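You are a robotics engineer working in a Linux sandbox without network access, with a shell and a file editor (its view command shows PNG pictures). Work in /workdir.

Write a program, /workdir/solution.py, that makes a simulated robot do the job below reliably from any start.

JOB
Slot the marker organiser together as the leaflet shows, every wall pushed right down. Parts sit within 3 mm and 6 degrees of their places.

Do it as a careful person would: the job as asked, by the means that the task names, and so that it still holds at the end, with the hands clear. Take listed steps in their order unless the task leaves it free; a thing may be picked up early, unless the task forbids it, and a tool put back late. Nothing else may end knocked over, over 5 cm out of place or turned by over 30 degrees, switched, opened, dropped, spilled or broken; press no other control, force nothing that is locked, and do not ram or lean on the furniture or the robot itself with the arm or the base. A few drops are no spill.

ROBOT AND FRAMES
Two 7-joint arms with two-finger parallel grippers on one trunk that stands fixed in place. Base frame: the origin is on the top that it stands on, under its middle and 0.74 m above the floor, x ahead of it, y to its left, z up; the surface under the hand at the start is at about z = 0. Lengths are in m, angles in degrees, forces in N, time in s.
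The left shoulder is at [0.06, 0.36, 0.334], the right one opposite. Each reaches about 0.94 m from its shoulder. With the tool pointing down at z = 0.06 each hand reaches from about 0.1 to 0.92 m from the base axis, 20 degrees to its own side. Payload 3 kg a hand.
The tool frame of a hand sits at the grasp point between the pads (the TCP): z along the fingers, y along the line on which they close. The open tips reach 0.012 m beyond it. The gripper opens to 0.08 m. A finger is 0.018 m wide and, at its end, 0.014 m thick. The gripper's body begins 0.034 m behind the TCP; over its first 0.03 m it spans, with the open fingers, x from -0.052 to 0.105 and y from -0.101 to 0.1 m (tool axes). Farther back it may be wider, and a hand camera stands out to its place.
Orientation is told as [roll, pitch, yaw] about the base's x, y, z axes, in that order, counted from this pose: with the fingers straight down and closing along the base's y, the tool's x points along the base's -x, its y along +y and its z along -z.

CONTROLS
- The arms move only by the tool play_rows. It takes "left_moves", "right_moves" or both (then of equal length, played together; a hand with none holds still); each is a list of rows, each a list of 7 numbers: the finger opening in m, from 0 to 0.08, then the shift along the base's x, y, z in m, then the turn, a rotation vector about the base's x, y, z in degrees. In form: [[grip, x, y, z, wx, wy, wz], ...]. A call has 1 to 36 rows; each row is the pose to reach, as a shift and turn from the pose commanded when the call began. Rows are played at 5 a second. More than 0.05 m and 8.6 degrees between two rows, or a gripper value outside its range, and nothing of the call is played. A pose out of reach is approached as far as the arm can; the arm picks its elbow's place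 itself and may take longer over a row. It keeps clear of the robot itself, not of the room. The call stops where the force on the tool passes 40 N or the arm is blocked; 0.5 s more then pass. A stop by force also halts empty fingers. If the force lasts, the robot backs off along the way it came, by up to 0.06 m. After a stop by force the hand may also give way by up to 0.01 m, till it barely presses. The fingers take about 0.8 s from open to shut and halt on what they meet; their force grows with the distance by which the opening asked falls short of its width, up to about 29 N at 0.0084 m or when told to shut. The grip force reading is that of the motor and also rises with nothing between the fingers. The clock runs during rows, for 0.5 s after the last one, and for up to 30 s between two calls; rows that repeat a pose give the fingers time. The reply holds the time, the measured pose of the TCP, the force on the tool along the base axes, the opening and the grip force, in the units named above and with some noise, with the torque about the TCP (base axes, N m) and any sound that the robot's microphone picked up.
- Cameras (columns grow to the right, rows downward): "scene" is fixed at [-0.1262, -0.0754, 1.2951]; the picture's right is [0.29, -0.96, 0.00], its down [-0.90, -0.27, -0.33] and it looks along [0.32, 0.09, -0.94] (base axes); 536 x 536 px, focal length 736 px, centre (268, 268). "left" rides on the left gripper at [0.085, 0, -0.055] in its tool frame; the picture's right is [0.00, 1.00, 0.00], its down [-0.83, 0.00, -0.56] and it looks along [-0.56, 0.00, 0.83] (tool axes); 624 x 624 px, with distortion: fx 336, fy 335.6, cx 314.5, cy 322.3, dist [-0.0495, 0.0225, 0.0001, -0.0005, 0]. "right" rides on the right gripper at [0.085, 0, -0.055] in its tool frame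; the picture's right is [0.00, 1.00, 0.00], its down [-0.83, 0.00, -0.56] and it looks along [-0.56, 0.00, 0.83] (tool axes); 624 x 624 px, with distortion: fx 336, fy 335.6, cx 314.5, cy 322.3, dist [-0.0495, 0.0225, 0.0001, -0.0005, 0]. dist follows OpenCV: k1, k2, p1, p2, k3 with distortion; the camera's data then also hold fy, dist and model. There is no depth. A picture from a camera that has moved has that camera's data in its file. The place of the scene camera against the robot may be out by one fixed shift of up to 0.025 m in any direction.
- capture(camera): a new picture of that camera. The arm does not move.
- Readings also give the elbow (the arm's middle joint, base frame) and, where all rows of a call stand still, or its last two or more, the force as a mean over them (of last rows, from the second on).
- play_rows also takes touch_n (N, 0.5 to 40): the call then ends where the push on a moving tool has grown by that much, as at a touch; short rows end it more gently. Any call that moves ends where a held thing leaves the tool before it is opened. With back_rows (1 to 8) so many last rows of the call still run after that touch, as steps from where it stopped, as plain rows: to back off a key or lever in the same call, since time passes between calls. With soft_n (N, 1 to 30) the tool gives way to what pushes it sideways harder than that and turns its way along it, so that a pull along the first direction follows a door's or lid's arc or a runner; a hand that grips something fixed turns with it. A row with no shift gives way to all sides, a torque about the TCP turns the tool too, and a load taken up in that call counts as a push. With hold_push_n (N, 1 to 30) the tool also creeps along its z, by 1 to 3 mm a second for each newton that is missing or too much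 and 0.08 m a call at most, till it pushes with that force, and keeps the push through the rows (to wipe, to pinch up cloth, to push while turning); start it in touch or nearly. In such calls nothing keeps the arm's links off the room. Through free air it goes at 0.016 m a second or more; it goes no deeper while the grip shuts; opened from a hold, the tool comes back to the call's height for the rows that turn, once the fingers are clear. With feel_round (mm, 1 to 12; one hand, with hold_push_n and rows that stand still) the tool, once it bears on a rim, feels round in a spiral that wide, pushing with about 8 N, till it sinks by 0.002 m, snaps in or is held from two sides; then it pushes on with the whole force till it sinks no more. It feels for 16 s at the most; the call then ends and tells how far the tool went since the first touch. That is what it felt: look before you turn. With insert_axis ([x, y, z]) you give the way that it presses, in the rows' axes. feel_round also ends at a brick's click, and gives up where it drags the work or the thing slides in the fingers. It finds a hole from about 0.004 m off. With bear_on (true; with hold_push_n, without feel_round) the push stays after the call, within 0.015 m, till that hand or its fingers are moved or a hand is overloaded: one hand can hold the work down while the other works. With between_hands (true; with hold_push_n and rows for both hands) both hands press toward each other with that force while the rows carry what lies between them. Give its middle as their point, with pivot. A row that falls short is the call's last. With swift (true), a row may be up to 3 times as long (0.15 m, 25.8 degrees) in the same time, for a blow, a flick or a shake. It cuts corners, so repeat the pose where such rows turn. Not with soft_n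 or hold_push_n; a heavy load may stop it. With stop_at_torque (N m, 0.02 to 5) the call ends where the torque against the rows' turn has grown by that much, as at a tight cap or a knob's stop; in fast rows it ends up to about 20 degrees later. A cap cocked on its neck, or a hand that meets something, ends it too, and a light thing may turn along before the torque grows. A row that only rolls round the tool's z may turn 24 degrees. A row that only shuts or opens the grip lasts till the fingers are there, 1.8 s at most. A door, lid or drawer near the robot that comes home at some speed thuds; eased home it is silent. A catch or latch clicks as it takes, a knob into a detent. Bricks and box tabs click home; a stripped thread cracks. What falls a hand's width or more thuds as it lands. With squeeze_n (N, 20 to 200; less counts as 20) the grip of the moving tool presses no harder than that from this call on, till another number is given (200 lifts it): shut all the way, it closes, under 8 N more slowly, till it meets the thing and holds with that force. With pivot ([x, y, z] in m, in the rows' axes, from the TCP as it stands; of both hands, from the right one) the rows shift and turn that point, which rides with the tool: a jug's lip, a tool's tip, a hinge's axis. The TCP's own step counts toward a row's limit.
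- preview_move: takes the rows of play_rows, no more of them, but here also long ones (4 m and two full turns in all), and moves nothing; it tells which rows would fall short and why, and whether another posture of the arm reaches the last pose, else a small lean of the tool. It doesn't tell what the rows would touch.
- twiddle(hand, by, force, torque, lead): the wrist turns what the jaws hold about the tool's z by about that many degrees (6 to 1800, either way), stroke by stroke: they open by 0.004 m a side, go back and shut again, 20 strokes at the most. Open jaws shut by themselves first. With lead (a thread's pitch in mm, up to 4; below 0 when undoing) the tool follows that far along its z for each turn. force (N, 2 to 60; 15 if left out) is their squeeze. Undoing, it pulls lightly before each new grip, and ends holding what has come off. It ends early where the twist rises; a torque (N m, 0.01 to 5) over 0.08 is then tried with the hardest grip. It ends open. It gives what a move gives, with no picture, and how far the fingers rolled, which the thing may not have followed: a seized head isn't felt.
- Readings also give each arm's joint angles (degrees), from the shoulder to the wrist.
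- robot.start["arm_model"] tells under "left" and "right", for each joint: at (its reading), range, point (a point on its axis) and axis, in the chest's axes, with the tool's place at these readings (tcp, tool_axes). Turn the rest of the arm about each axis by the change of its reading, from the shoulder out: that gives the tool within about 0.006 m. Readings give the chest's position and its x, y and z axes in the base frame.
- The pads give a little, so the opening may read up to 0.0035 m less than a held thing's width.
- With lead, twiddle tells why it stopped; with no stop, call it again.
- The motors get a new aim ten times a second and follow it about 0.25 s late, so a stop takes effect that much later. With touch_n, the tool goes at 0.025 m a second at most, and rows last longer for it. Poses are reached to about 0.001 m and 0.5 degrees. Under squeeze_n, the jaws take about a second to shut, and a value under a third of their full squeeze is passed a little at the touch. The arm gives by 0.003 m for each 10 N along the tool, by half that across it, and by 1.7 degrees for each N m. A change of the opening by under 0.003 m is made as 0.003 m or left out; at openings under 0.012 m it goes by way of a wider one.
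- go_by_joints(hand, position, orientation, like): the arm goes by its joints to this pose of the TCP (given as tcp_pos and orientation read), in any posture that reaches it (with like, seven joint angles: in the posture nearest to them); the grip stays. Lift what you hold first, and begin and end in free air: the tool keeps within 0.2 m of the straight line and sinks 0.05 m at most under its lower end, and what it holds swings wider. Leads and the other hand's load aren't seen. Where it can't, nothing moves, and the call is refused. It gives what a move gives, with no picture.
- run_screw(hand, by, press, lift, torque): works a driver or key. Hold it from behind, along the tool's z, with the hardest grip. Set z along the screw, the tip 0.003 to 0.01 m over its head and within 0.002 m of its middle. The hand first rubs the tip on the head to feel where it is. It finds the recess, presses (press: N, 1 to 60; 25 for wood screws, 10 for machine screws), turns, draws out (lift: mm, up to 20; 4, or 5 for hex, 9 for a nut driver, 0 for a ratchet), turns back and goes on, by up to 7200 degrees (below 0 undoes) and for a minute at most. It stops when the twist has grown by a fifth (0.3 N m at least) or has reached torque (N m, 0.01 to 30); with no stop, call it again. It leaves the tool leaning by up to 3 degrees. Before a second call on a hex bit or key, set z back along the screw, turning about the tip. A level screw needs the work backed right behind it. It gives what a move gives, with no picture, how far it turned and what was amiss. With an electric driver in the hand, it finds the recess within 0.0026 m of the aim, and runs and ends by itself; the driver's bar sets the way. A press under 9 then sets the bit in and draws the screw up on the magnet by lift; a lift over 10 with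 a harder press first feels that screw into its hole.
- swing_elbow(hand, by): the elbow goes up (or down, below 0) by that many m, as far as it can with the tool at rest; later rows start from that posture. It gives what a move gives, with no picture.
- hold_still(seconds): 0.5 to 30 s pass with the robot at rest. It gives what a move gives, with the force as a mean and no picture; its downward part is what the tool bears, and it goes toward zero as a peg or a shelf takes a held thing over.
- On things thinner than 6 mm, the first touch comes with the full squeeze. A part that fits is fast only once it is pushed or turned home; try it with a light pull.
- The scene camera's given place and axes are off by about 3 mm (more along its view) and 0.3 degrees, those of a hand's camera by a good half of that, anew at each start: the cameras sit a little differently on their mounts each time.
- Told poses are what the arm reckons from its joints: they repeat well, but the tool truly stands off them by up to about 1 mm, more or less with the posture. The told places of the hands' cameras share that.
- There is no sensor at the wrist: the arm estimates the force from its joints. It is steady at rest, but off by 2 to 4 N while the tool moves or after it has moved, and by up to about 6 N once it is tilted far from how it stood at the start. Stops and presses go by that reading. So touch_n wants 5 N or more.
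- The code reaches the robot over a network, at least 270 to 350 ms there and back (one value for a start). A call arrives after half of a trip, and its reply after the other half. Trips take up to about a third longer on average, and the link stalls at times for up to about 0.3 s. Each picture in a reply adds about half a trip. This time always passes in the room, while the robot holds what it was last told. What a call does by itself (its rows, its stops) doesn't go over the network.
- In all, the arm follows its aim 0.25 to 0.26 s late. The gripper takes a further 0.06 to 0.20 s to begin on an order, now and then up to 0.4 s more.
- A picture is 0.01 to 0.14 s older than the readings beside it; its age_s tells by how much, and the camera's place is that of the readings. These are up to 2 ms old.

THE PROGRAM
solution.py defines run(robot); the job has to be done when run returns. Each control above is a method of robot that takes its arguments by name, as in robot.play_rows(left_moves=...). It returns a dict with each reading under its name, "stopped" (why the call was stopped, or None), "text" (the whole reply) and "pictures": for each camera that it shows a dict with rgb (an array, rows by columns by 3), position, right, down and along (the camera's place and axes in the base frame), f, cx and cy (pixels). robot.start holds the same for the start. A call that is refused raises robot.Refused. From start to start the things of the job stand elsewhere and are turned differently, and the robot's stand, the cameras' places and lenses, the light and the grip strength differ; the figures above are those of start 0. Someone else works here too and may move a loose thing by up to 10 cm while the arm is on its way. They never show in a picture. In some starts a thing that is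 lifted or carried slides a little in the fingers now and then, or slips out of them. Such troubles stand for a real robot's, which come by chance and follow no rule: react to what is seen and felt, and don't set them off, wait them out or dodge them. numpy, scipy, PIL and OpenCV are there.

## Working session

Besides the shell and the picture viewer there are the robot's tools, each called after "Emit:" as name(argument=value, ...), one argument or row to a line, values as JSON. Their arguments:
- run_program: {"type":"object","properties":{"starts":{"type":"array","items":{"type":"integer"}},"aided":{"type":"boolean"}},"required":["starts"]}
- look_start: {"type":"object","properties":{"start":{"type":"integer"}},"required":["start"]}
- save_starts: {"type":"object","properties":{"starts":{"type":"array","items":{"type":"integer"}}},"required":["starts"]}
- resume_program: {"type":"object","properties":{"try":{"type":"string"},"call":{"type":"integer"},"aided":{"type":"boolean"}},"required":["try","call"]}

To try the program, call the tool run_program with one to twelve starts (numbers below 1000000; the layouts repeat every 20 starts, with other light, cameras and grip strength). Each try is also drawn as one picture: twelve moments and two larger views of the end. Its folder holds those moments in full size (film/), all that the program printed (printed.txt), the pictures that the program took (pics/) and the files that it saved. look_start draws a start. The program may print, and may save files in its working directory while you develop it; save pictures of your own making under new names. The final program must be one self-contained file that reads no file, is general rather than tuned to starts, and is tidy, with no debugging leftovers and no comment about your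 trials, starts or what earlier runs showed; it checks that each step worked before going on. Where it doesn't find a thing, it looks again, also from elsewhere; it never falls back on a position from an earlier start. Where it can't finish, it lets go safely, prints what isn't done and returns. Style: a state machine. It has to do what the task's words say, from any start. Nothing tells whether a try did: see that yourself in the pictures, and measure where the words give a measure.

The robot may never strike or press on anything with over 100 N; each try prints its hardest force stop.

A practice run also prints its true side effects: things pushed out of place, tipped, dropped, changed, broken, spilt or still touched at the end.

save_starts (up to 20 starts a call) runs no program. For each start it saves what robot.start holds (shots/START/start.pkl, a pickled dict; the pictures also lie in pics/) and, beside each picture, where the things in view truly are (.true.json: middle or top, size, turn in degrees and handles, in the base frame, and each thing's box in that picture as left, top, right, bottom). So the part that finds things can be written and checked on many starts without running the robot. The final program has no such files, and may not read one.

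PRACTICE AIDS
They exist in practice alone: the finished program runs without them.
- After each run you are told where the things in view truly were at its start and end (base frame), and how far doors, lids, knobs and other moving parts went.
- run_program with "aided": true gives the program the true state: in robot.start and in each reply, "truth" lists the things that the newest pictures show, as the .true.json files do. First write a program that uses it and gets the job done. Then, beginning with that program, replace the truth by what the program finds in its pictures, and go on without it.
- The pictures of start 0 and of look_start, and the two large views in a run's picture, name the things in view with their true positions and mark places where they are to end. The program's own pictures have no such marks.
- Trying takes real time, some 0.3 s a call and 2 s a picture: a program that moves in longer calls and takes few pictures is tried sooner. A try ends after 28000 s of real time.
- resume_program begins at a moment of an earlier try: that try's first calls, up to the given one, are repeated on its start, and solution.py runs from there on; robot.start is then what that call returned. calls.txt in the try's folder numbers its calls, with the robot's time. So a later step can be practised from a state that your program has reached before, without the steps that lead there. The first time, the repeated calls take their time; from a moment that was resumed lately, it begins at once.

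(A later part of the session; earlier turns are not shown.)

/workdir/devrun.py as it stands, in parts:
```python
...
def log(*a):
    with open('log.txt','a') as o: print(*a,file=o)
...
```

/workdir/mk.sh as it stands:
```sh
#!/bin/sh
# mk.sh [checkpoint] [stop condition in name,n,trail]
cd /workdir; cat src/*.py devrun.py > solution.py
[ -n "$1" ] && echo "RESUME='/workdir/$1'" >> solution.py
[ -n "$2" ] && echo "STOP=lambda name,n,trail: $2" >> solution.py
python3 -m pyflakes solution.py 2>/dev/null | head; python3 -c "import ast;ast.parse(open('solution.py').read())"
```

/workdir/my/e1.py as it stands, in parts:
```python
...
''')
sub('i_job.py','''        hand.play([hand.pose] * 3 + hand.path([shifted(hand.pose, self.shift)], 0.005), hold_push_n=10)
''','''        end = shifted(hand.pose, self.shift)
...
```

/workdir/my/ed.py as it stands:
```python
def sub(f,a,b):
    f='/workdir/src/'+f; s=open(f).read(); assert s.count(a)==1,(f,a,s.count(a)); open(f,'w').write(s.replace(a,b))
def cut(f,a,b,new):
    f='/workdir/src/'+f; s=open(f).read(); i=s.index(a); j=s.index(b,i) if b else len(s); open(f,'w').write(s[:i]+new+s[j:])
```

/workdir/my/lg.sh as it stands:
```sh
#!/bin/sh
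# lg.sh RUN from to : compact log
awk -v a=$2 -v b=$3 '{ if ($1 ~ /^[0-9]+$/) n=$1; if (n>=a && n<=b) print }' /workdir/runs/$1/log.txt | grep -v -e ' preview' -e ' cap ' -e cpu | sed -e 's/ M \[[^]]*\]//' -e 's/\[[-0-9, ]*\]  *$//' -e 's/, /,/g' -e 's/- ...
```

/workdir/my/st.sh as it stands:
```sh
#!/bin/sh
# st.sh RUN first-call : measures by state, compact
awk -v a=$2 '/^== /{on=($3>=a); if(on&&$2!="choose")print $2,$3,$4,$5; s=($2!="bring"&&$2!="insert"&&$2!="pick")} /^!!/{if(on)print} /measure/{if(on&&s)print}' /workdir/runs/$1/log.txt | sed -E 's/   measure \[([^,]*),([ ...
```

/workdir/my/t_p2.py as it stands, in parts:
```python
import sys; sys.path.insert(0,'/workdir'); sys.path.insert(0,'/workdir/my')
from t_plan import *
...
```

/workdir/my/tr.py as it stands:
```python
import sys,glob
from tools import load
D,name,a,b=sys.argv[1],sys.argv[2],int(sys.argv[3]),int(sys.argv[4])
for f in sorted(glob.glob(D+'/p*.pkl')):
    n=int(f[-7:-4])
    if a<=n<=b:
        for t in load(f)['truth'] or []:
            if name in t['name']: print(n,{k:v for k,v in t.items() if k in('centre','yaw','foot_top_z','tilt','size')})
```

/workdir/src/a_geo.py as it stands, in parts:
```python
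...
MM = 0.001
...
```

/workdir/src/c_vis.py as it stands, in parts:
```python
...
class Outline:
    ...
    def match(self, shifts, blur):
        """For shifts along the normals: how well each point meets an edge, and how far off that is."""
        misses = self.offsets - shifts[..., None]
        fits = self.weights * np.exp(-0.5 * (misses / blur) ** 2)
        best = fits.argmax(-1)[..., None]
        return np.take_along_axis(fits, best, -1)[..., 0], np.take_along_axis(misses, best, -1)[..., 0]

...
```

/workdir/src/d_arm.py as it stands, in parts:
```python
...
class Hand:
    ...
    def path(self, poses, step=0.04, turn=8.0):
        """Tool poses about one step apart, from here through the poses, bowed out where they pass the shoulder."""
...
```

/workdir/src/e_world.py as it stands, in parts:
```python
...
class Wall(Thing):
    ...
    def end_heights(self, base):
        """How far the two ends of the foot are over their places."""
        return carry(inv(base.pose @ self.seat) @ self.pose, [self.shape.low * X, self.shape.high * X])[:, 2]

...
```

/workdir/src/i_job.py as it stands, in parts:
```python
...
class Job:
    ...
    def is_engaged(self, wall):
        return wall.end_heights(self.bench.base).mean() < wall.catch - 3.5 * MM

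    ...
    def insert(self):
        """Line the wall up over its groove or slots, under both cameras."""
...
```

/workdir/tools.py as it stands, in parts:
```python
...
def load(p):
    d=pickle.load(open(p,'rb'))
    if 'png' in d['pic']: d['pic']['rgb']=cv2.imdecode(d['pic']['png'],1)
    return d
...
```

View /workdir/runs/041_start14/film.png

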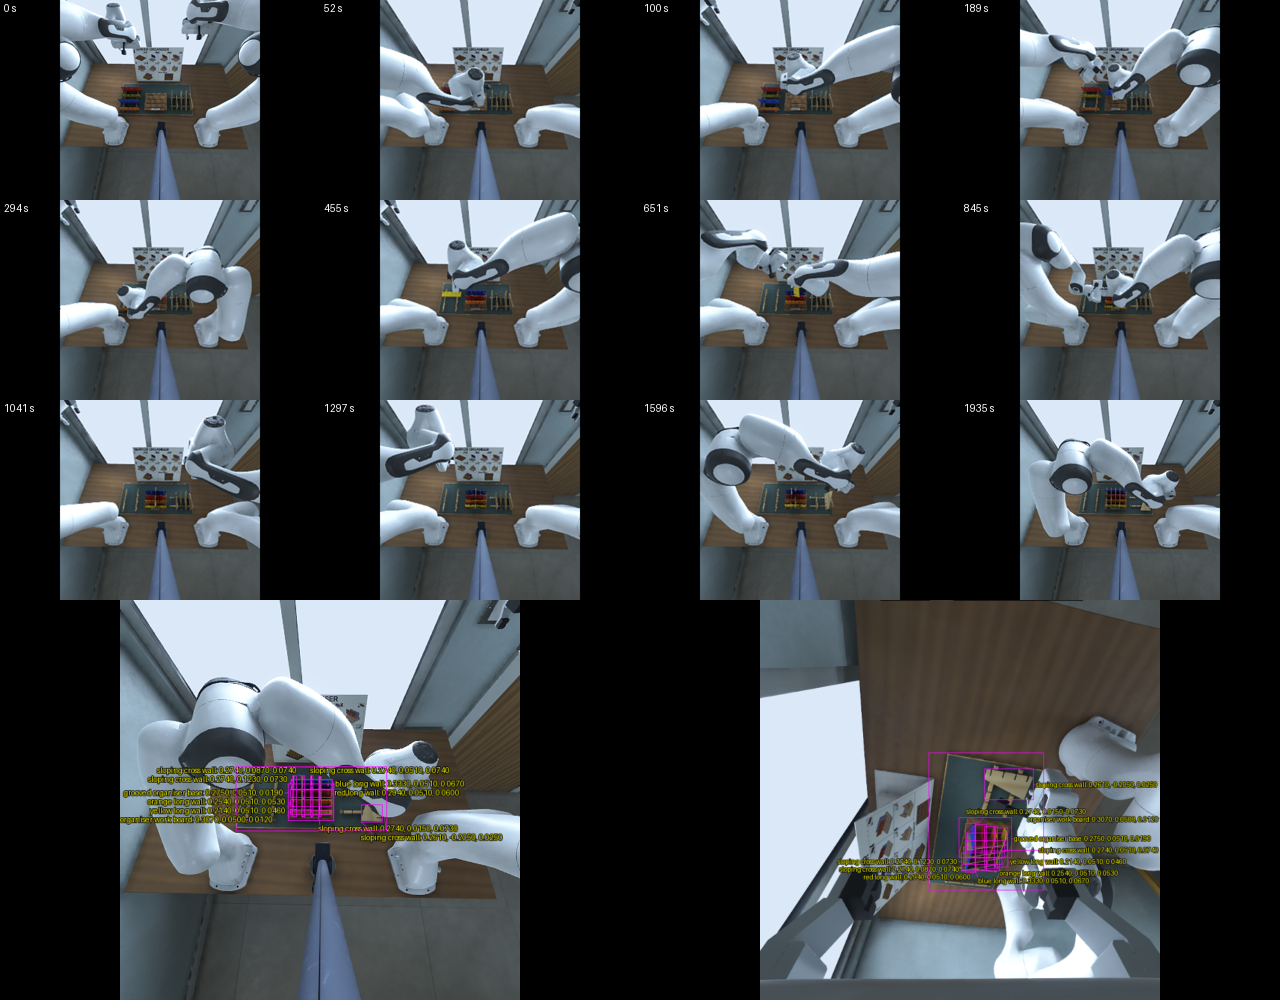

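```bash
cd /workdir; sh my/lg.sh 041_start14 393 468 250 | cut -c1-330; python3 my/tr.py runs/041_start14 cross 430 470 | head -20
```

```text
   measure [264.1,50.8,9.2,0,0,-0.2] b[0,0.0,-0.3,0.1,0.1,0] r[0.1,0,-0.2,-0.1,0.1,0] o[0,0.0,0,0.1,0,0.0] y[0.1,0,-0.1,-0.7,0.1,0] sup 0.63 held [0.3,0.2,88.3,0,-0.3,-0.1] 0.6
== enter 393
394 r 1 [0.3046,0.0508,0.188] [0,0.3,-0.4] F [0,-0.2,0.2] w 0.0039 
395 r 2 [0.3046,0.0508,0.184] [0,0.7,-0.4] F [0.2,0.3,0.5] w 0.0039 
396 r 2 [0.3048,0.0512,0.1813] [0,0.6,-0.4] F [0.6,-0.6,2.9] w 0.0039 
397 r 2 [0.3054,0.0506,0.1786] [0.1,0.3,0.1] F [0.2,0,7.2] w 0.0039 
398 r 2 [0.3054,0.0513,0.1761] [-0.2,0.2,-0.4] F [0.5,-0.5,10.1] w 0.0039 
399 r 2 [0.3052,0.051,0.1735] [0,0.5,-0.2] F [1.4,0.1,9.6] w 0.0039 
400 r 2 [0.3049,0.0509,0.1711] [0,0.4,-0.2] F [1.5,0.2,10.7] w 0.0039 
401 r 2 [0.3048,0.0511,0.1687] [0,0.4,-0.2] F [1.3,0.6,10.9] w 0.0039 
== steady 401
402 r 1 [0.3044,0.0501,0.1687] [0,0.7,-0.1] F [2.5,1.7,4.3] w 0.0039 
403 l 35 [0.3257,0.2328,0.136] [-1.6,85.0,88.2] F [2.1,3.6,0.3] w 0.0301 
404 l 6 [0.3251,0.1329,0.0993] [-0.4,84.9,89.4] F [2.9,2.9,0.1] w 0.0301 
405 l 1 [0.325,0.1331,0.0993] [-0.4,84.8,89.5] F [2.8,3.1,0] w 0.0062 
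== thread 405
406 r 2 [0.3046,0.0506,0.1682] [-0.1,0.6,-0.2] F [1.3,-0.3,10.2] w 0.0039 
407 r 2 [0.3042,0.0502,0.165] [0.2,0.8,-0.6] F [1.4,1.7,9.3] w 0.0039 
408 r 2 [0.3046,0.0504,0.162] [0.2,0.8,-0.6] F [-0.1,1.2,7.4] w 0.0039 
409 r 2 [0.3045,0.0508,0.1586] [-0.1,0.8,-0.1] F [0.6,0.7,6.9] w 0.0039 
410 r 2 [0.3049,0.0506,0.1551] [-0.1,0.6,0] F [0.2,0.8,8.4] w 0.0039 
411 r 2 [0.3048,0.0508,0.1531] [-0.1,0.8,0] F [0.1,0.1,9.2] w 0.0039 
412 r 2 [0.3056,0.0503,0.1497] [0.1,0.9,-0.5] F [2.4,0.9,9.6] w 0.0039 
413 r 2 [0.3054,0.051,0.1464] [-0.1,0.6,-0.5] F [2.1,-0.2,9.2] w 0.0039 
414 r 2 [0.3049,0.0505,0.1442] [0,0.4,-0.5] F [2.0,-0.6,9.2] w 0.0039 
415 r 1 [0.3046,0.05,0.1442] [0.1,0.2,-0.6] F [3.4,3.1,1.2] w 0.0039 
416 r 1 [0.3045,0.0496,0.1445] [0.1,0.3,-0.6] F [0.2,1.1,0.5] w 0.0139 
417 r 3 [0.2632,0.0509,0.1521] [-0.1,-0.3,-0.2] F [0.4,0.6,-0.6] w 0.0139 
418 r 2 [0.2639,0.0507,0.1229] [-0.1,-0.2,-0.7] F [0.2,0.3,1.4] w 0.0139 
419 r 1 [0.2638,0.0508,0.1229] [0,-0.2,-0.6] F [0.4,1.0,1.3] w 0.004 
== lap 419
420 r 2 [0.2644,0.0508,0.1219] [0,-0.5,-0.6] F [-0.8,-0.5,10.0] w 0.004 
421 r 2 [0.2644,0.0507,0.1198] [0.2,-0.5,-0.3] F [0.7,-0.5,9.5] w 0.004 
422 r 2 [0.2643,0.0509,0.1153] [0.1,-0.3,-0.4] F [1.2,-1.2,8.2] w 0.004 
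423 r 2 [0.2643,0.0507,0.1129] [0.3,0,-0.3] F [0.3,-0.4,9.4] w 0.004 
424 r 2 [0.2634,0.0508,0.1091] [-0.1,0.2,-0.2] F [1.0,1.6,6.6] w 0.004 
425 r 2 [0.2631,0.0508,0.1061] [-0.1,0.4,-0.1] F [-0.6,0.4,9.4] w 0.004 
426 r 2 [0.2635,0.0506,0.1044] [0.1,0.2,-0.2] F [0.1,1.7,8.7] w 0.004 
427 r 10 [0.2639,0.0507,0.1003] [0,0.4,-0.2] F [1.8,-0.1,6.8] w 0.004 
428 r 10 [0.2641,0.0508,0.099] [0.1,0.2,-0.3] F [-2.7,-0.5,13.3] w 0.004 
429 r 10 [0.2636,0.0512,0.0985] [-0.1,-0.3,-0.4] F [-3.5,-2.4,17.8] w 0.004 
430 r 10 [0.2636,0.0512,0.098] [0,-0.3,-0.3] F [-2.9,-1.2,16.1] w 0.004 
431 r 1 [0.2641,0.0511,0.0983] [0,0.1,-0.3] F [0.9,3.2,3.9] w 0.004 
== let_go 431
432 r 1 [0.2643,0.051,0.0981] [-0.1,0.3,-0.4] F [1.6,0.8,0.8] w 0.014 
433 r 4 [0.2635,0.0496,0.1672] [0,0.2,-0.3] F [0.4,1.1,-0.5] w 0.014 
434 l 1 [0.3252,0.1333,0.0991] [-0.3,84.8,89.5] F [2.7,3.2,0] w 0.0302 
435 l 6 [0.3254,0.2332,0.1367] [0,84.8,89.9] F [2.0,3.0,0.9] w 0.0302 
436 l 35 [0.3234,0.2121,0.2392] [-0.3,-39.4,-109.4] F [-0.2,1.5,1.4] w 0.0799 
   measure [265.2,50.6,9.1,0,0,-0.6] b[0,0.0,-0.2,-1.5,0.1,0] r[0.1,0,-0.2,-0.9,0.1,0] o[0,0,-0.1,0.5,0.1,0] y[0,0.0,0,-0.1,0,0] c[0,-0.1,16.9,-0.1,0,0.1] sup 0.67
== choose 438
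439 r 10 [0.3621,-0.1993,0.3948] [0.2,0,52.9] F [0.5,-0.3,0.3] w 0.014 
440 r swing_elbow [0.3625,-0.199,0.3948] [-0.1,0.2,52.7] F [0.4,-0.4,0.1] w 0.014 
441 r 9 [0.4497,-0.4194,0.5799] [-0.2,-0.1,99.8] F [0.6,0.4,-0.1] w 0.014 
442 r swing_elbow [0.4499,-0.4193,0.58] [-0.2,0,99.7] F [-0.3,-0.2,-0.6] w 0.014 
443 l 7 [0.393,0.3261,0.4248] [-1.8,-18.1,-104.2] F [-1.2,1.5,-0.7] w 0.0799 
444 l 6 [0.4504,0.4209,0.5802] [-0.2,-0.1,-100.2] F [-1.3,1.2,1.4] w 0.0799 
== press 445
446 r 10 [0.3501,-0.1706,0.3626] [-9.8,0.9,94.1] F [1.5,-0.2,0.8] w 0.07 
447 r 9 [0.2616,0.0503,0.1698] [-18.8,0.2,89.5] F [1.2,-0.2,-0.3] w 0.07 
449 l 7 [0.3807,0.3059,0.3935] [-1.7,-21.6,-105.4] F [-0.2,1.4,0.7] w 0.0799 
450 l 6 [0.3235,0.2114,0.2379] [0,-40.0,-110.1] F [0.8,0.8,1.4] w 0.0799 
   measure [265.2,50.4,9.2,0,0,-0.7] b[0.1,0,-0.6,-1.7,0,0] r[0.1,0,-0.3,-1.1,0.1,0] o[0,0.0,-0.2,0.3,0,0] y[-0.1,0,-0.1,-0.5,0,0] c[0,0.0,17.6,-0.1,-0.1,0] sup 0.64
453 r 3 [0.2611,0.0502,0.1239] [-18.8,0.2,89.5] F [0.9,0.6,0.6] w 0.07 
454 r 10 [0.261,0.0515,0.1211] [-19.0,-0.4,89.3] F [0,2.0,2.7] w 0.07 
455 r 10 [0.2596,0.0516,0.1196] [-19.7,0,89.5] F [-4.5,-2.0,14.8] w 0.0701 
456 r 10 [0.2598,0.0518,0.1195] [-19.7,0,89.4] F [-6.5,-1.4,20.6] w 0.0703 
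457 r 10 [0.2597,0.0513,0.1193] [-19.8,-0.1,89.2] F [-7.3,-1.8,23.0] w 0.0703 
458 r 10 [0.2598,0.0515,0.1192] [-19.9,-0.2,89.2] F [-8.0,0.4,25.6] w 0.0703 
459 r 1 [0.2619,0.0498,0.1209] [-18.9,-0.1,89.3] F [0.1,6.0,4.6] w 0.0701 
460 r 3 [0.2628,0.0483,0.169] [-18.1,0.1,89.0] F [0.9,0.6,-1.0] w 0.07 
   measure [266.0,50.5,9.2,0,0,-0.7] b[0,0,-0.5,-1.7,0.1,0] r[0,0.0,-0.3,-0.1,0.1,0] o[0,0.0,-0.3,0.2,0,0.0] y[0,0,-0.2,-0.6,0,0] c[0,0.0,16.9,0,0,0] sup 0.62
== choose 462
463 r 10 [0.3613,-0.1983,0.387] [-8.7,0.7,95.2] F [1.1,0.7,-0.7] w 0.07 
464 r 9 [0.4499,-0.4203,0.5804] [-0.2,-0.1,100.0] F [0.7,-0.1,0.3] w 0.07 
465 r swing_elbow [0.4498,-0.42,0.5803] [-0.2,0,100.0] F [0.9,-0.4,0.5] w 0.07 
466 l 7 [0.3919,0.325,0.4248] [-1.8,-18.1,-104.2] F [-0.6,1.2,1.7] w 0.0799 
467 l 6 [0.4501,0.4198,0.5802] [0.4,0,-99.8] F [-0.5,1.2,0.2] w 0.0799 
== press 468
437 {'centre': [0.266, 0.051, 0.091], 'size': [0.15, 0.004, 0.087], 'yaw': 0.0, 'tilt': 0, 'foot_top_z': [0.048, 0.135]}
437 {'centre': [0.265, -0.128, 0.052], 'size': [0.15, 0.004, 0.087], 'yaw': 180.0, 'tilt': 0, 'foot_top_z': [0.009, 0.096]}
437 {'centre': [0.265, -0.168, 0.052], 'size': [0.15, 0.004, 0.087], 'yaw': 0.0, 'tilt': 0, 'foot_top_z': [0.009, 0.096]}
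437 {'centre': [0.265, -0.208, 0.052], 'size': [0.15, 0.004, 0.087], 'yaw': 0.0, 'tilt': 0, 'foot_top_z': [0.009, 0.096]}
437 {'centre': [0.265, -0.248, 0.052], 'size': [0.15, 0.004, 0.087], 'yaw': 180.0, 'tilt': 0, 'foot_top_z': [0.009, 0.096]}
438 {'centre': [0.266, 0.051, 0.091], 'size': [0.15, 0.004, 0.087], 'yaw': 0.0, 'tilt': 0, 'foot_top_z': [0.048, 0.135]}
438 {'centre': [0.265, -0.128, 0.052], 'size': [0.15, 0.004, 0.087], 'yaw': 180.0, 'tilt': 0, 'foot_top_z': [0.009, 0.096]}
438 {'centre': [0.265, -0.168, 0.052], 'size': [0.15, 0.004, 0.087], 'yaw': 0.0, 'tilt': 0, 'foot_top_z': [0.009, 0.096]}
438 {'centre': [0.265, -0.208, 0.052], 'size': [0.15, 0.004, 0.087], 'yaw': 0.0, 'tilt': 0, 'foot_top_z': [0.009, 0.096]}
438 {'centre': [0.265, -0.248, 0.052], 'size': [0.15, 0.004, 0.087], 'yaw': 180.0, 'tilt': 0, 'foot_top_z': [0.009, 0.096]}
451 {'centre': [0.266, 0.051, 0.091], 'size': [0.15, 0.004, 0.087], 'yaw': 0.0, 'tilt': 0, 'foot_top_z': [0.048, 0.135]}
451 {'centre': [0.265, -0.128, 0.052], 'size': [0.15, 0.004, 0.087], 'yaw': 180.0, 'tilt': 0, 'foot_top_z': [0.009, 0.096]}
451 {'centre': [0.265, -0.168, 0.052], 'size': [0.15, 0.004, 0.087], 'yaw': 0.0, 'tilt': 0, 'foot_top_z': [0.009, 0.096]}
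451 {'centre': [0.265, -0.208, 0.052], 'size': [0.15, 0.004, 0.087], 'yaw': 0.0, 'tilt': 0, 'foot_top_z': [0.009, 0.096]}
451 {'centre': [0.265, -0.248, 0.052], 'size': [0.15, 0.004, 0.087], 'yaw': 180.0, 'tilt': 0, 'foot_top_z': [0.009, 0.096]}
452 {'centre': [0.266, 0.051, 0.091], 'size': [0.15, 0.004, 0.087], 'yaw': 0.0, 'tilt': 0, 'foot_top_z': [0.048, 0.135]}
452 {'centre': [0.265, -0.128, 0.052], 'size': [0.15, 0.004, 0.087], 'yaw': 180.0, 'tilt': 0, 'foot_top_z': [0.009, 0.096]}
452 {'centre': [0.265, -0.168, 0.052], 'size': [0.15, 0.004, 0.087], 'yaw': 0.0, 'tilt': 0, 'foot_top_z': [0.009, 0.096]}
452 {'centre': [0.265, -0.208, 0.052], 'size': [0.15, 0.004, 0.087], 'yaw': 0.0, 'tilt': 0, 'foot_top_z': [0.009, 0.096]}
452 {'centre': [0.265, -0.248, 0.052], 'size': [0.15, 0.004, 0.087], 'yaw': 180.0, 'tilt': 0, 'foot_top_z': [0.009, 0.096]}
```

```bash
cd /workdir; sh my/lg.sh 041_start14 597 630 250 | cut -c1-250; for r in 041_start10 041_start16 041_start19; do echo $r; sh my/st.sh $r 0 200 | grep -E "lap|press|blue seat"; done
```

```text
== pick 597 right cross wall [0,0.0,51.7,0,0.0,180.0]
598 r 9 [0.3609,-0.1849,0.3848] [0.2,-0.7,140.0] F [0.7,0.1,0.6] w 0.0138 
599 r 9 [0.2714,0.0498,0.17] [-0.2,-1.6,179.5] F [1.3,0.1,2.2] w 0.0138 
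   measure [267.4,50.3,9.1,0,0.0,-0.8] b[0,0,0.1,0.2,0,0.0] r[0.1,0,0.1,0.3,0.1,0] o[0,0,0.1,0.2,0,0] y[0.1,0,0.2,-0.1,0,0] c[0.1,-0.1,19.2,0.2,1.6,0] sup 0.67
601 r 3 [0.2706,0.0499,0.1302] [-0.3,-1.5,179.4] F [0.6,-0.8,0.8] w 0.0138 
602 r 2 [0.2688,0.05,0.1005] [-0.2,-1.6,178.9] F [1.0,-0.7,0.5] w 0.0138 
603 r 1 [0.2689,0.0501,0.0997] [-0.2,-1.5,179.0] F [1.4,-0.1,0] w 0.0035 
== lap 603
604 r 2 [0.2692,0.0503,0.0992] [0.2,-0.6,179.4] F [-0.1,0.4,-0.8] w 0.0035 
605 r 10 [0.2695,0.0504,0.099] [0,0.2,179.2] F [-2.0,-2.5,7.4] w 0.0035 
606 r 10 [0.2695,0.0507,0.0982] [0,0.6,179.2] F [-5.1,-4.6,14.7] w 0.0035 
607 r 10 [0.2694,0.0507,0.0979] [-0.1,0.6,179.2] F [-4.4,-3.6,16.6] w 0.0035 
608 r 10 [0.2695,0.0507,0.0976] [-0.2,0.1,179.2] F [-3.9,-4.2,16.1] w 0.0035 
609 r 1 [0.2697,0.0504,0.0979] [-0.2,-0.3,179.3] F [-0.5,1.4,1.9] w 0.0035 
610 r 2 [0.2718,0.0498,0.0975] [0.2,0.1,179.3] F [-3.1,-0.1,2.0] w 0.0035 
611 r 10 [0.2714,0.0502,0.0962] [0.2,0.3,179.0] F [-5.4,-1.1,7.4] w 0.0035 
612 r 10 [0.2714,0.0503,0.0955] [0,0.6,179.1] F [-6.3,-5.1,11.4] w 0.0035 
613 r 2 [0.2714,0.05,0.0923] [-0.2,0,179.1] F [-4.7,-1.5,6.7] w 0.0035 
614 r 2 [0.2714,0.05,0.0914] [-0.2,0.1,179.2] F [-8.6,-3.1,13.6] w 0.0035 
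615 r 2 [0.2712,0.0503,0.0903] [0.1,0,179.2] F [-6.8,-2.6,13.4] w 0.0035 
616 r 2 [0.2722,0.05,0.0875] [0,0.4,179.3] F [-2.8,1.2,4.6] w 0.0035 
617 r 2 [0.272,0.0502,0.0844] [0,0.1,179.3] F [-5.7,-3.4,11.5] w 0.0035 
618 r 2 [0.272,0.0502,0.0823] [-0.1,0,179.4] F [-4.9,-1.6,12.8] w 0.0035 
619 r 2 [0.2719,0.0502,0.0818] [-0.1,0.1,179.4] F [-2.6,-1.6,12.9] w 0.0035 
620 r 2 [0.2719,0.0502,0.0813] [-0.1,0.1,179.4] F [-5.9,-3.5,16.8] w 0.0035 
621 r 10 [0.2717,0.0503,0.0799] [0.2,0.2,179.2] F [-3.2,-2.9,16.0] w 0.0035 
622 r 2 [0.2718,0.0503,0.0797] [0.2,0,179.3] F [-5.5,-3.2,16.9] w 0.0035 
623 r 10 [0.2718,0.0503,0.0795] [0,-0.1,179.1] F [-2.5,-2.9,17.2] w 0.0035 
624 r 1 [0.2718,0.0501,0.0796] [0,0.0,179.1] F [1.0,2.1,1.3] w 0.0035 
== let_go 624
625 r 1 [0.2721,0.0489,0.0794] [0,0.0,179.0] F [1.7,-0.1,0.4] w 0.0135 
626 r 4 [0.2723,0.049,0.1498] [0,0.0,179.0] F [1.0,0.2,-1.6] w 0.0135 
628 l 7 [0.3825,0.3058,0.3936] [-1.7,-21.6,-104.7] F [0.3,2.1,1.4] w 0.08 
629 l swing_elbow [0.3826,0.306,0.3936] [-1.7,-21.6,-104.7] F [0.6,2.0,1.5] w 0.08 
630 l 6 [0.3258,0.2118,0.2383] [-0.2,-39.8,-109.7] F [1.2,2.7,2.6] w 0.08 
041_start10
press 227 : 264.3 49.4 b-0.2 r0.1 o0.2 : 264.5 49.3 b-0.2 r0.1 o1.1 
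pick 295 right cross bring 302 insert 306 enter 315 steady 323 thread 327 lap 342 let_go 361 : 265.7 48.8 b-1.2 r-0.7 o-0.7 y-0.4 c-0.5 
pick 374 left cross bring 382 insert 385 enter 393 thread 400 lap 412 let_go 428 : 266.5 49.9 b-0.8 r-0.3 o-0.4 y-0.3 c0.0 c-0.1 
pick 438 left cross bring 444 insert 447 enter 457 thread 465 lap 480 let_go 505 : 264.8 52.0 b-1.7 r0.1 o-0.1 y-0.6 c-0.4 c-0.3 c-0.5 
pick 515 left blue seat 526 straighten 526 : 265.1 51.5 r0.0 o-0.0 y0.0 c0.9 c1.8 c-0.8  held [-0.1,0.3,-0.0,-0.2,-0.1,-0.1] 0.72 let_go 532 : 264.9 51.6 b-0.6 r-0.1 o-0.2 y-0.4 c0.9 c1.5 c-0.6 
press 541 : 265.2 50.1 b-0.6 r-0.2 o-0.2 y-0.4 c0.5 c0.9 c-0.2 : 265.8 50.3 b-0.5 r-0.2 o-0.2 y0.0 c0.6 c-0.8 c-0.1 
pick 567 left cross bring 574 insert 578 enter 586 thread 594 lap 607 let_go 628 : 264.7 51.3 b-0.5 r0.1 o0.0 y0.3 c0.6 c-0.1 c0.0 c-0.5 
pick 638 left cross bring 644 insert 648 enter 656 thread 663 lap 676 let_go 694 : 264.4 51.6 b-0.3 r-0.4 o-0.1 y-0.1 c0.2 c-0.3 c-0.0 c-0.8 c-0.5 
041_start16
pick 220 right cross bring 226 insert 230 enter 238 steady 246 thread 250 lap 265 let_go 281 : 316.3 0.2 b-1.7 r-0.2 o-0.1 y-0.1 c12.4 
press 294 : 316.4 -0.0 b-1.8 r-0.4 o-0.2 y-0.5 c12.7 : 316.6 -0.1 b-2.1 r-1.2 o-1.3 y-1.4 c-0.7 
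pick 318 left blue seat 329 straighten 329 : 315.8 0.7 r-0.1 o-0.2 y-0.8 c-0.7  held [-0.1,-0.0,-0.0,-0.3,-0.0,-0.1] 0.75 let_go 335 : 316.1 0.9 b-0.4 r-0.2 o-0.4 y-0.6 c-0.4 
pick 344 left cross bring 351 insert 354 enter 362 thread 370 lap 383 let_go 402 : 315.8 1.0 b0.1 r0.3 o0.3 y0.0 c-0.3 c0.1 
pick 411 left cross bring 418 insert 422 enter 432 thread 439 lap 452 let_go 468 : 315.3 0.9 b-0.1 r-0.5 o-0.1 y0.0 c-0.1 c0.0 c-0.2 
pick 479 left cross bring 485 insert 489 enter 497 thread 505 lap 520 let_go 540 : 315.1 1.3 b-0.0 r0.3 o-0.2 y-0.5 c-0.4 c0.0 c-0.1 c-0.4 
pick 551 left cross bring 557 insert 559 enter 568 thread 575 lap 587 let_go 602 : 314.9 1.6 b-0.2 r-0.6 o-0.2 y-0.6 c-0.9 c-0.4 c-0.2 c-0.2 c-0.5 
041_start19
pick 258 right cross bring 265 insert 269 enter 278 steady 284 thread 287 lap 298 let_go 313 : 264.7 48.8 b-1.0 r-0.6 o-0.3 y-0.6 c-0.6 
pick 326 left cross bring 334 insert 337 enter 345 thread 351 lap 361 let_go 375 : 264.5 49.8 b-0.3 r-0.3 o-0.2 y-0.2 c-0.2 c0.1 
pick 385 left cross bring 391 insert 394 enter 402 thread 409 lap 423 let_go 440 : 263.7 50.4 b-1.2 r-0.1 o-0.1 y-0.6 c-0.3 c0.2 c-0.5 
pick 450 left cross bring 456 insert 461 enter 469 thread 476 lap 488 let_go 500 : 262.9 49.9 b-0.8 r0.3 o0.6 y-0.7 c-0.3 c0.4 c18.0 c-0.4 
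press 511 : 263.3 49.1 b-1.0 r0.1 o0.3 y-0.9 c-0.3 c-0.1 c17.4 c-0.4 : 264.2 49.8 b-0.7 r0.6 o0.6 y0.5 c-0.3 c0.3 c-1.2 c-0.0 
pick 539 left cross bring 547 insert 551 enter 561 thread 567 lap 579 let_go 598 : 263.0 51.3 b-0.6 r0.4 o0.5 y0.7 c-0.3 c0.0 c-0.7 c0.1 c-0.3 
```

```bash
cd /workdir; cat src/f_find.py
```

```text
# ---------------------------------------------------------------- finding

BORNE_OUT, CERTAIN = 0.35, 0.6
SEATED = 1.5 * MM
LYING = spread((1, 1, 0.15), (0.01, 0.01, 0.4))


def on_mat(pose):
    return frame((*pose[:2, 3], MAT * MM), yaw=np.arctan2(pose[1, 0], pose[0, 0]) / DEG)


def find_board(views):
    """The mat's pose, depth and width in mm, from its colour in a plan view of the table."""
    cell = 3 * MM
    xs, ys = np.meshgrid(np.arange(0.07, 0.8, cell), np.arange(-0.7, 0.7, cell), indexing="ij")
    plan = np.stack([xs, ys, np.full_like(xs, MAT * MM)], -1)
    mat, count = np.zeros(xs.shape), np.zeros(xs.shape)
    for view in views:
        pixels, seen = view.project(plan)
        mat += seen * lookup(view.shares["mat"].astype(np.float32), pixels)
        count += seen * lookup((view.shares["mat"] + view.shares["walnut"]).astype(np.float32), pixels)
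    mask = cv2.morphologyEx(np.uint8(mat > 0.3 + 0.4 * count), cv2.MORPH_OPEN, np.ones((3, 3), np.uint8))
    mask = cv2.morphologyEx(mask, cv2.MORPH_CLOSE, np.ones((13, 13), np.uint8))
    parts, labels, stats, _ = cv2.connectedComponentsWithStats(mask)
    if parts < 2 or stats[1:, cv2.CC_STAT_AREA].max() * cell ** 2 < 0.03:
        return None
    points = plan[labels == 1 + stats[1:, cv2.CC_STAT_AREA].argmax()][:, :2]
    middle, size, angle = cv2.minAreaRect(np.float32(points / MM))
    yaw = (angle + (0 if size[0] < size[1] else 90) + 90) % 180 - 90
    return frame((middle[0] * MM, middle[1] * MM, 0), yaw=yaw), min(size) + 12, max(size) + 12


def colour_cast(view, board):
    """The gains that give the mat its own colour in a view."""
    pixels, seen = view.project(carry(board.pose, board.shape.skin(10 * MM)))
    colours = lookup(cv2.blur(view.rgb, (5, 5)), pixels[seen])
    colours = colours[likeness(colours)["mat"] > 0.9]
    if len(colours) < 100:
        return np.ones(3)
    gains = PAINTS["mat"][0] / np.median(colours / colours[:, 1:2], 0)
    return gains / gains[1]


class Space:
    """A grid of cells over the board, in which pictures vote for a paint."""

    CELL = 4 * MM

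    def __init__(self, board, views, margin):
        self.views = views
        corners = carry(board.pose, board.shape.skin(1))
        self.origin, far = np.r_[corners.min(0)[:2] - margin, -self.CELL], np.r_[corners.max(0)[:2] + margin, 0.24]
        cells = np.stack(np.meshgrid(*[np.arange(a, b, self.CELL) for a, b in zip(self.origin, far)], indexing="ij"), -1)
        self.size, self.pixels = np.array(cells.shape[:3]), []
        for view in views:
            pixels, seen = view.project(cells)
            index = np.round(pixels).astype(np.int32) @ np.int32([1, view.rgb.shape[1]])
            self.pixels.append(np.where(seen, index, 0))
        self.likely = np.where(board.shape.distance(carry(inv(board.pose), cells[:, :, :1])) < 0.02, 1, 0.6)

    def cells(self, points):
        cells = np.round((points - self.origin) / self.CELL).astype(int).clip(0, self.size - 1)
        return tuple(np.moveaxis(cells, -1, 0))

    def marks(self, paint, known):
        """Per view and cell: a paint's share less the background's, and their sum, unless known things account for it."""
        for view, index in zip(self.views, self.pixels):
            own, mat, walnut = (view.shares[name].astype(np.float32) for name in (paint, "mat", "walnut"))
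            against = 1.5 * mat * (paint != "mat") + walnut * {"walnut": 0, "birch": 0.6}.get(paint, 1)
            image = np.dstack([own - against, own + against])
            for thing in known:
                if thing.paint == paint:
                    pixels = view.project(carry(thing.pose, thing.points))[0].clip(-2000, 2000)
                    cv2.fillConvexPoly(image, cv2.convexHull(np.int32(np.round(pixels))), (0, 0))
            image = cv2.GaussianBlur(image, (0, 0), 1.2)
            image[0, 0] = 0
            yield np.take(image.reshape(-1, 2), index, 0)

    def votes(self, paint, known=()):
        """How far the views agree that a cell holds a paint. No room is left where known things are."""
        total = sum(self.marks(paint, known))
        votes = self.likely * total[..., 0] / (total[..., 1] + 1 + 0.15 * len(self.views))
        for thing, side in itertools.product(known, (-3 * MM, 0, 3 * MM)):
            votes[self.cells(carry(thing.pose, thing.points + side * Y))] = -0.5
        return np.pad(votes[1:-1, 1:-1, 1:-1], 1, constant_values=-1)

    def layers(self, paint, known):
        """Like votes, but for each view by itself."""
        return np.stack([np.int8(50 * mark[..., 0]) for mark in self.marks(paint, known)], -1)

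    def score(self, terms, turns, places):
        """The mean vote at each term's points, summed over the terms, for many poses.

        Layers count by the area that a sheet takes up in their view, so that it covers all of its paint."""
        turns, score = turns.as_matrix().transpose(0, 2, 1), 0
        for points, votes in terms:
            mean = votes[self.cells(points @ turns + places[:, None])].mean(1, dtype=np.float32)
            if mean.ndim > 1:
                rays = unit(np.array([view.eye[:3, 3] for view in self.views]) - places[:, None])
                mean = (mean * np.abs(np.einsum("nvj,nj->nv", rays, turns[:, 1]))).mean(1) / 10
            score += mean
        return score

    def best_poses(self, terms, upright, count=3000):
        """Poses with many votes, best first. They are sown where the first term's paint is and climb from there."""
        points, votes = terms[0]
        middle = points.mean(0)
        terms = [(points - middle, votes) for points, votes in terms]
        free = np.array([1, 1, 0, 0, 0, 1] if upright else [1] * 6)
        chance = np.maximum(votes, 0).ravel().astype(float) ** 4 + 1e-12
        cells = np.transpose(np.unravel_index(RNG.choice(chance.size, count, p=chance / chance.sum()), self.size))
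        turns = Rotation.from_rotvec(RNG.uniform(-np.pi, np.pi, (count, 3)) * free[3:])
        places = self.origin + cells * self.CELL - turns.apply(terms[0][0][RNG.integers(len(points), size=count)]) / 2
        if upright:
            places[:, 2] = MAT * MM + middle[2]
        score = self.score(terms, turns, places)
        for size in (1, 0.7, 0.45, 0.25, 0.12):
            for _ in range(14):
                steps = RNG.normal(size=(len(score), 6)) * spread(14, 14) * free * size * RNG.random((len(score), 6))
                tried = Rotation.from_rotvec(steps[:, 3:]) * turns
                new = self.score(terms, tried, places + steps[:, :3])
                steps *= (new > score)[:, None]
                turns, places = Rotation.from_rotvec(steps[:, 3:]) * turns, places + steps[:, :3]
                score = np.maximum(score, new)
            order = np.argsort(-score)[:len(score) // 2]
            turns, places, score = turns[order], places[order], score[order]
        return [nudge(np.r_[place, turn]) @ frame(-middle) for place, turn in zip(places, turns.as_rotvec())]


def choose_pose(thing, parts, poses, views, bench, sigma):
    """Put a thing at the one of several rough poses that the edges bear out best. Gives their support."""
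    trials = []
    for pose in poses:
        thing.put(pose)
        middle, scene = (thing.shape.low + thing.shape.high) / 2, bench.things
        for reach, size in ((14, 1), (6, 0.3)):
            search(thing, outlines(parts, views, scene, reach), sigma * size, middle)
        refine(parts, views, scene, {thing: (thing.local, sigma * 0.3)})
        share, count = support(parts, views, scene)
        share *= clearance(carry(thing.pose, thing.points), [(bench.board.pose, bench.board.shape)]) > -4 * MM
        trials.append(((share - 0.3) * count, share * (count > 30), thing.local))
    _, share, thing.local = max(trials, key=lambda trial: trial[0])
    return share


def distinct(poses, points, count):
    """The first few poses that put the points in clearly different places."""
    kept = []
    for pose in poses:
        if all(np.abs(carry(pose, points).mean(0) - carry(other, points).mean(0)).max() > 12 * MM
               or abs(pose[:3, 1] @ other[:3, 1]) < 0.97 for other in kept):
            kept.append(pose)
    return kept[:count]


def find_base(bench, views):
    """Find the base, with the walls that are in it. True if the pictures bear it out."""
    space, base = Space(bench.board, views, 0.06), bench.base
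    top = np.array([(x, y, BASE_HEIGHT) for x in range(-60, 80, 15) for y in range(-90, 91, 15)]) * MM
    ring = Prism.box((-96, 96), (-110, 110), (0, 1)).skin(12 * MM)
    ring = ring[(ring[:, 2] == 0) & (base.shape.distance(ring) > 8 * MM)]
    terms = [(top, space.votes("walnut")), (ring, space.votes("mat")),
             (bench.label.shape.skin(8 * MM), space.votes("white"))]
    terms += [(carry(wall.local, wall.shape.inside(12 * MM)), space.votes(wall.paint))
              for wall in bench.built[1:] if not wall.is_cross]
    poses = distinct(space.best_poses(terms, upright=True), top, 2)
    poses += [pose @ frame(yaw=180) for pose in poses]
    return choose_pose(base, bench.built + [bench.label], poses, views, bench, LYING * 4) > BORNE_OUT


def rough_poses(space, wall, known, upright, count):
    """Poses at which a wall's paint forms a thin upright sheet, or else at which the wall covers most of it."""
    points = wall.shape.inside(12 * MM)
    votes = space.votes(wall.paint, known)
    if upright:
        term = np.vstack([points[::3] + 14 * MM * Y, points[1::3] - 14 * MM * Y]), -0.4 * np.maximum(votes, 0)
    else:
        term = points, space.layers(wall.paint, known)
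    return distinct(space.best_poses([(points, votes), term], upright), points, count)


def look_alikes(wall, poses, upright):
    """The poses, each with the ways round that look much the same."""
    bisector = frame(Z * wall.height(0) / 2, pitch=-wall.slope / 2 / DEG)
    flips = [np.eye(4)] + [frame(yaw=180)] * wall.is_cross
    flips += [flip @ bisector @ frame(roll=180) @ inv(bisector) for flip in flips if not upright]
    return [pose @ flip for pose in poses for flip in flips]


def find_walls(bench, views, walls, upright, guesses=()):
    """Find loose walls, first all by colour and then each by its edges. Those not borne out are left without a pose."""
    space = Space(bench.board, views, 0.02 if upright else 0.12)
    sigma = spread((6, 2, 0.5), (2, 0.3, 1.5)) if upright else spread((6, 3, 5), (5, 3, 3))
    for wall in walls:
        wall.put(None)
    for count in (1 if upright else 2, 4):
        rough = {}
        for wall in [wall for wall in walls if wall.local is None]:
            rough[wall] = rough_poses(space, wall, bench.walls + bench.rails, upright, count)
            wall.put(rough[wall][0])
        for wall, poses in rough.items():
            share = choose_pose(wall, [wall], [*look_alikes(wall, poses, upright), *guesses], views, bench, sigma)
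            if not upright:
                share = choose_pose(wall, [wall], look_alikes(wall, [wall.pose], upright), views, bench, sigma * 0.3)
            if share < BORNE_OUT:
                wall.put(None)


def calibrate(bench, views):
    """Correct the cameras' mounts, and the poses of all that is known, so that the views agree."""
    parts = bench.built + [bench.label] + bench.loose
    priors = {bench.base: (on_mat(bench.base.pose), LYING)}
    for mount in {view.mount for view in views}:
        own = [view for view in views if view.mount is mount]
        search(mount, outlines(parts, own, bench.things, 10), spread((2, 2, 3), 0.2))
        priors[mount] = (np.eye(4), spread((2, 2, 4), 0.2))
    priors.update({wall: (wall.local, spread((1, 1, 0.5), (1, 0.3, 0.5))) for wall in bench.loose})
    priors.update({view.slack: (np.eye(4), spread(0.3, 0.04)) for view in views})
    refine(parts, views, bench.things, priors, (5, 3, 3))


def clamped(local):
    """A wall's pose in a hand as the pads allow it, and how freely it may slide from there."""
    normal = local[:3, 1]
    if abs(normal[1]) < 0.7:
        return local, spread((3, 2, 1), (3, 2, 6))
    local = nudge(np.r_[0, 0, 0, shortest_turn(normal, Y * np.sign(normal[1]))]) @ local
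    return shifted(local, -Y * local[1, 3]), spread((3, 0.1, 3), (0.1, 3, 0.1))


def slotted(wall):
    """A wall's pose in the base as its groove or slots allow it, and how freely it may move from there."""
    raised_up = np.abs(wall.end_heights(wall.host)).max() > SEATED
    play = [0, 0, raised_up, not wall.is_cross, raised_up, 0]
    return (wall.seat @ nudge(between(wall.seat, wall.local) * play),
            spread((0.5, 0.1, 2), (0.3 if wall.is_cross else 3, 1, 0.05)))


def follow(wall, allowed, views, scene, guesses=()):
    """Look for a wall round where it is thought to be, and at further guesses. It has moved only if the edges say so."""
    def trial(bonus=0.0):
        share, count = support([wall], views, scene)
        return (share - 0.3) * count + bonus * (count + 50), wall.local

    before, freedom, held = wall.local, allowed()[1], isinstance(wall.host, Hand)
    trials = [trial(bonus=0.08)]
    for reach, size in ((30, 1.5), (8, 0.3)):
        search(wall, outlines([wall], views, scene, reach), freedom * size, inv(before)[:3, 3] * held)
    for wall.local in [wall.local, *guesses]:
        refine([wall], views, scene, {wall: (wall.local, freedom)})
        trials.append(trial())
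    wall.local = max(trials, key=lambda scored: scored[0])[1]
    return wall.local is not before


def measure(bench, views, held=None, doubtful=()):
    """Follow the base, the walls in it and a held wall. The first view is the reference for the others.

    Doubtful walls, and those thought to be high, are looked for at all the heights at which they may stick."""
    base, scene, fixed = bench.base, bench.things, bench.built + [bench.label]
    base.put(on_mat(base.pose))
    search(base, outlines(fixed, views[:1], scene, 20), LYING * 2.5)
    priors = {base: (on_mat(base.pose), LYING * 3), views[0].slack: (np.eye(4), spread(0.5, 0.08))}
    for view in views[1:]:
        search(view.slack, outlines(fixed, [view], scene, 8), spread(1.5, 0.1))
        priors[view.slack] = (np.eye(4), spread(1, 0.15))
    allowed = {wall: functools.partial(slotted, wall) for wall in bench.built[1:]}
    if held:
        allowed[held] = lambda: clamped(held.local)
    for wall in allowed:
        wall.local, freedom = allowed[wall]()
        priors[wall] = wall.local, np.maximum(freedom * [0.15, 1, 0.15, 0.3, 0.1, 1], spread(0.1, 0.05))
    parts = fixed + [held] * bool(held)
    refine(parts, views, scene, priors, (6, 4))
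    for wall in allowed:
        unsure = wall.is_in and (wall in doubtful or wall.end_heights(base).max() > SEATED)
        guesses = [frame(Z * height) @ wall.seat for height in np.arange(0, wall.catch + MM, 4 * MM) if unsure]
        if len(views) > 1 and follow(wall, allowed[wall], views, scene, guesses):
            priors[wall] = allowed[wall]()
    refine(parts, views, scene, priors, (3, 3))
    if support(fixed, views, scene)[0] < BORNE_OUT:
        raise Trouble("the base is not where it was")
    if held and support([held], views, scene)[0] < BORNE_OUT:
        raise Trouble(f"the {held.name} is not in the hand as expected")


def measure_held(bench, views, held):
    """Follow a held wall, from the holding hand's view and from others."""
    follow(held, lambda: clamped(held.local), views, bench.things)
    priors = {held: clamped(held.local)} | {view.slack: (np.eye(4), spread(0.5, 0.08)) for view in views}
    refine([held], views, bench.things, priors, (5, 3, 3))
    if support([held], views, bench.things)[0] < BORNE_OUT:
        raise Trouble(f"the {held.name} is not in the hand as expected")


def find_again(bench, views, wall):
    """Look for a wall where it was, where it came from and where it was bound for, and then all over the board."""
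    host, share = wall.host, 0
    astray = wall.taken_from is not None and host is None
    if wall.local is not None:
        if not astray and support([wall], views, bench.things)[1] < 60:
            return
        wall.last_seen = wall.pose
    guesses = [] if wall.last_seen is None else [wall.last_seen]
    if wall.taken_from is not None and not isinstance(host, Hand):
        guesses += [bench.base.pose @ wall.seat] + [wall.taken_from] * astray
    if guesses:
        share = choose_pose(wall, [wall], guesses, views, bench, spread((2, 1.5, 1), (2, 1, 0.7)))
    if share < (CERTAIN if astray else BORNE_OUT):
        host, guesses = None if host is bench.base else host, [wall.pose] if guesses else []
        for upright in (True, False) if wall.taken_from is None else (False,):
            find_walls(bench, views, [wall], upright, guesses)
            if wall.local is not None:
                break
    if wall.local is not None:
        wall.put(wall.pose, host)
    if isinstance(host, Hand) and (wall.local is None or wall.shape.distance(inv(wall.local)[:3, 3]) > 0.015):
        wall.put(wall.last_seen, host)


def take_stock(bench, views):
    """Check all that is known against new pictures, first the walls last handled. True if nothing is missing."""
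    base, parts = bench.base, bench.built + [bench.label]
    before = base.pose
    if choose_pose(base, parts, [on_mat(before)], views, bench, LYING * 3) < BORNE_OUT and not find_base(bench, views):
        base.put(before)
        return False
    refine(parts + bench.loose, views, bench.things, {view.slack: (np.eye(4), spread(0.7, 0.1)) for view in views})
    walls = sorted(bench.long_walls + bench.cross_walls, key=lambda wall: wall.taken_from is None or wall.is_in)
    for wall in walls:
        find_again(bench, views, wall)
    return all(wall.local is not None for wall in walls)
```

```bash
cd /workdir; python3 - <<'EOF'
import sys; sys.path.insert(0,'/workdir/my')
from ed import *
sub('i_job.py',"wall.end_heights(self.bench.base).mean() < wall.catch - 3.5 * MM","wall.end_heights(self.bench.base).mean() < 0.6 * wall.catch")
EOF
cat > my/falls.py <<'EOF'
import glob,re,pickle,os,sys
for d in sorted(glob.glob('/workdir/runs/0[2-9]*')):
    if not os.path.exists(d+'/log.txt'): continue
    L=open(d+'/log.txt').read().split('\n'); pick=None; last=None; n=0; picks=0
    for i,l in enumerate(L):
        m=re.match(r'(\d+) ',l)
        if m:
            n=int(m[1])
            if re.match(r'\d+ [lr] ',l): last=l
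        if l.startswith('== pick'): pick=l.split()[3:5]; 
        if l.startswith('!!') and ('left the tool' in l or 'DROP' in l):
            ps=[p for p in sorted(glob.glob(d+'/p*.pkl'),key=lambda p:int(re.findall(r'p(\d+)\.pkl',p)[0])) if int(re.findall(r'p(\d+)\.pkl',p)[0])>n][:6]
            seen={}
            for p in ps:
                for t in pickle.load(open(p,'rb'))['truth'] or []:
                    if 'wall' in t['name'] and t.get('tilt',0)>3: seen[t['name'][:6],tuple(round(x,2) for x in t['centre'])]=(t['name'][:6],t['centre'],t['tilt'],t['yaw'])
            print(d[-11:],n,pick,'DROP' if 'DROP' in l else 'real',re.findall(r'\[[^\]]*\]',last)[0],list(seen.values()))
EOF
python3 my/falls.py
```

```text
032_start25 39 ['right', 'blue'] real [0.2988, 0.3707, 0.1668] [('blue l', [0.3, 0.377, 0.063], 6, -91.0)]
032_start25 59 ['right', 'blue'] real [0.3042, 0.3734, 0.1769] []
035_start25 460 ['right', 'cross'] real [0.3566, -0.0864, 0.2007] []
035_start40 487 ['right', 'cross'] real [0.2659, 0.3242, 0.1003] []
036_start11 153 ['right', 'orange'] real [0.2421, 0.202, 0.1186] []
038_start23 73 ['right', 'blue'] DROP [0.3138, 0.1263, 0.1475] [('blue l', [0.265, 0.17, 0.051], 51, -90.0)]
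038_start23 225 ['right', 'orange'] DROP [0.2719, 0.0348, 0.1638] [('orange', [0.263, 0.075, 0.058], 4, -90.0)]
038_start23 306 ['right', 'yellow'] DROP [0.3523, 0.1552, 0.1584] [('yellow', [0.384, 0.172, 0.025], 90, -89.0)]
038_start23 429 ['right', 'cross'] DROP [0.3541, -0.1297, 0.2092] [('slopin', [0.311, -0.188, 0.032], 63, 1.0)]
038_start23 552 ['right', 'cross'] DROP [0.355, -0.2091, 0.1847] [('slopin', [0.311, -0.188, 0.032], 63, 1.0)]
038_start23 748 ['left', 'cross'] DROP [0.2783, -0.2206, 0.1992] [('slopin', [0.312, -0.187, 0.033], 61, 1.0), ('slopin', [0.323, -0.217, 0.044], 65, 145.0)]
038_start23 871 ['left', 'cross'] DROP [0.3552, -0.3084, 0.1583] [('slopin', [0.312, -0.187, 0.033], 61, 1.0), ('slopin', [0.321, -0.22, 0.042], 66, 148.0), ('slopin', [0.314, -0.272, 0.037], 77, -3.0)]
038_start24 69 ['right', 'blue'] DROP [0.311, 0.2385, 0.1425] []
038_start24 148 ['left', 'red'] DROP [0.408, 0.235, 0.2006] []
038_start24 268 ['right', 'yellow'] DROP [0.361, 0.273, 0.1567] [('yellow', [0.333, 0.274, 0.025], 90, -92.0)]
038_start24 400 ['right', 'cross'] DROP [0.3531, -0.1489, 0.1766] [('slopin', [0.305, -0.165, 0.061], 8, 0.0)]
038_start24 803 ['left', 'cross'] DROP [0.3559, -0.0882, 0.1611] [('slopin', [0.324, -0.09, 0.061], 8, 0.0)]
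038_start41 111 ['right', 'red'] DROP [0.3658, 0.1526, 0.1998] [('red lo', [0.417, 0.172, 0.019], 102, -90.0)]
038_start47 108 ['left', 'red'] DROP [0.4154, 0.3033, 0.1997] [('red lo', [0.386, 0.319, 0.045], 58, -90.0)]
038_start47 227 ['right', 'orange'] DROP [0.2419, 0.251, 0.117] []
038_start47 289 ['right', 'yellow'] DROP [0.3537, 0.3048, 0.1566] [('yellow', [0.334, 0.325, 0.025], 90, -94.0)]
038_start47 617 ['right', 'cross'] DROP [0.3549, -0.0362, 0.1707] [('yellow', [0.254, 0.103, 0.046], 178, -91.0), ('slopin', [0.318, 0.102, 0.087], 5, -1.0)]
038_start47 657 ['right', 'cross'] real [0.3575, -0.0359, 0.1659] [('yellow', [0.254, 0.103, 0.046], 178, -91.0), ('slopin', [0.318, 0.102, 0.087], 5, -1.0)]
039_start41 189 ['left', 'red'] real [0.3721, 0.1322, 0.0845] [('red lo', [0.383, 0.2, 0.025], 90, -92.0)]
041_start10 113 ['right', 'red'] real [0.3731, 0.272, 0.163] [('red lo', [0.372, 0.262, 0.056], 6, -91.0)]
041_start14 212 ['right', 'yellow'] real [0.2946, 0.2394, 0.1604] [('yellow', [0.333, 0.272, 0.025], 90, -90.0)]
041_start14 256 ['right', 'yellow'] real [0.3236, 0.1987, 0.158] [('yellow', [0.322, 0.243, 0.025], 90, -78.0)]
041_start14 790 ['left', 'cross'] real [0.3087, -0.1768, 0.1836] [('slopin', [0.268, -0.234, 0.056], 40, -1.0)]
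041_start14 986 ['left', 'cross'] real [0.2289, -0.2479, 0.1564] []
```

```bash
cd /workdir; ls runs/041_start14 | grep ck_98; ./mk.sh runs/041_start14/ck_986_recover.ck "trail.count('[')>=4 or n>1400"; tail -2 solution.py
```

```text
ck_985_bring.ck
ck_986_recover.ck
RESUME='/workdir/runs/041_start14/ck_986_recover.ck'
STOP=lambda name,n,trail: trail.count('[')>=4 or n>1400
```

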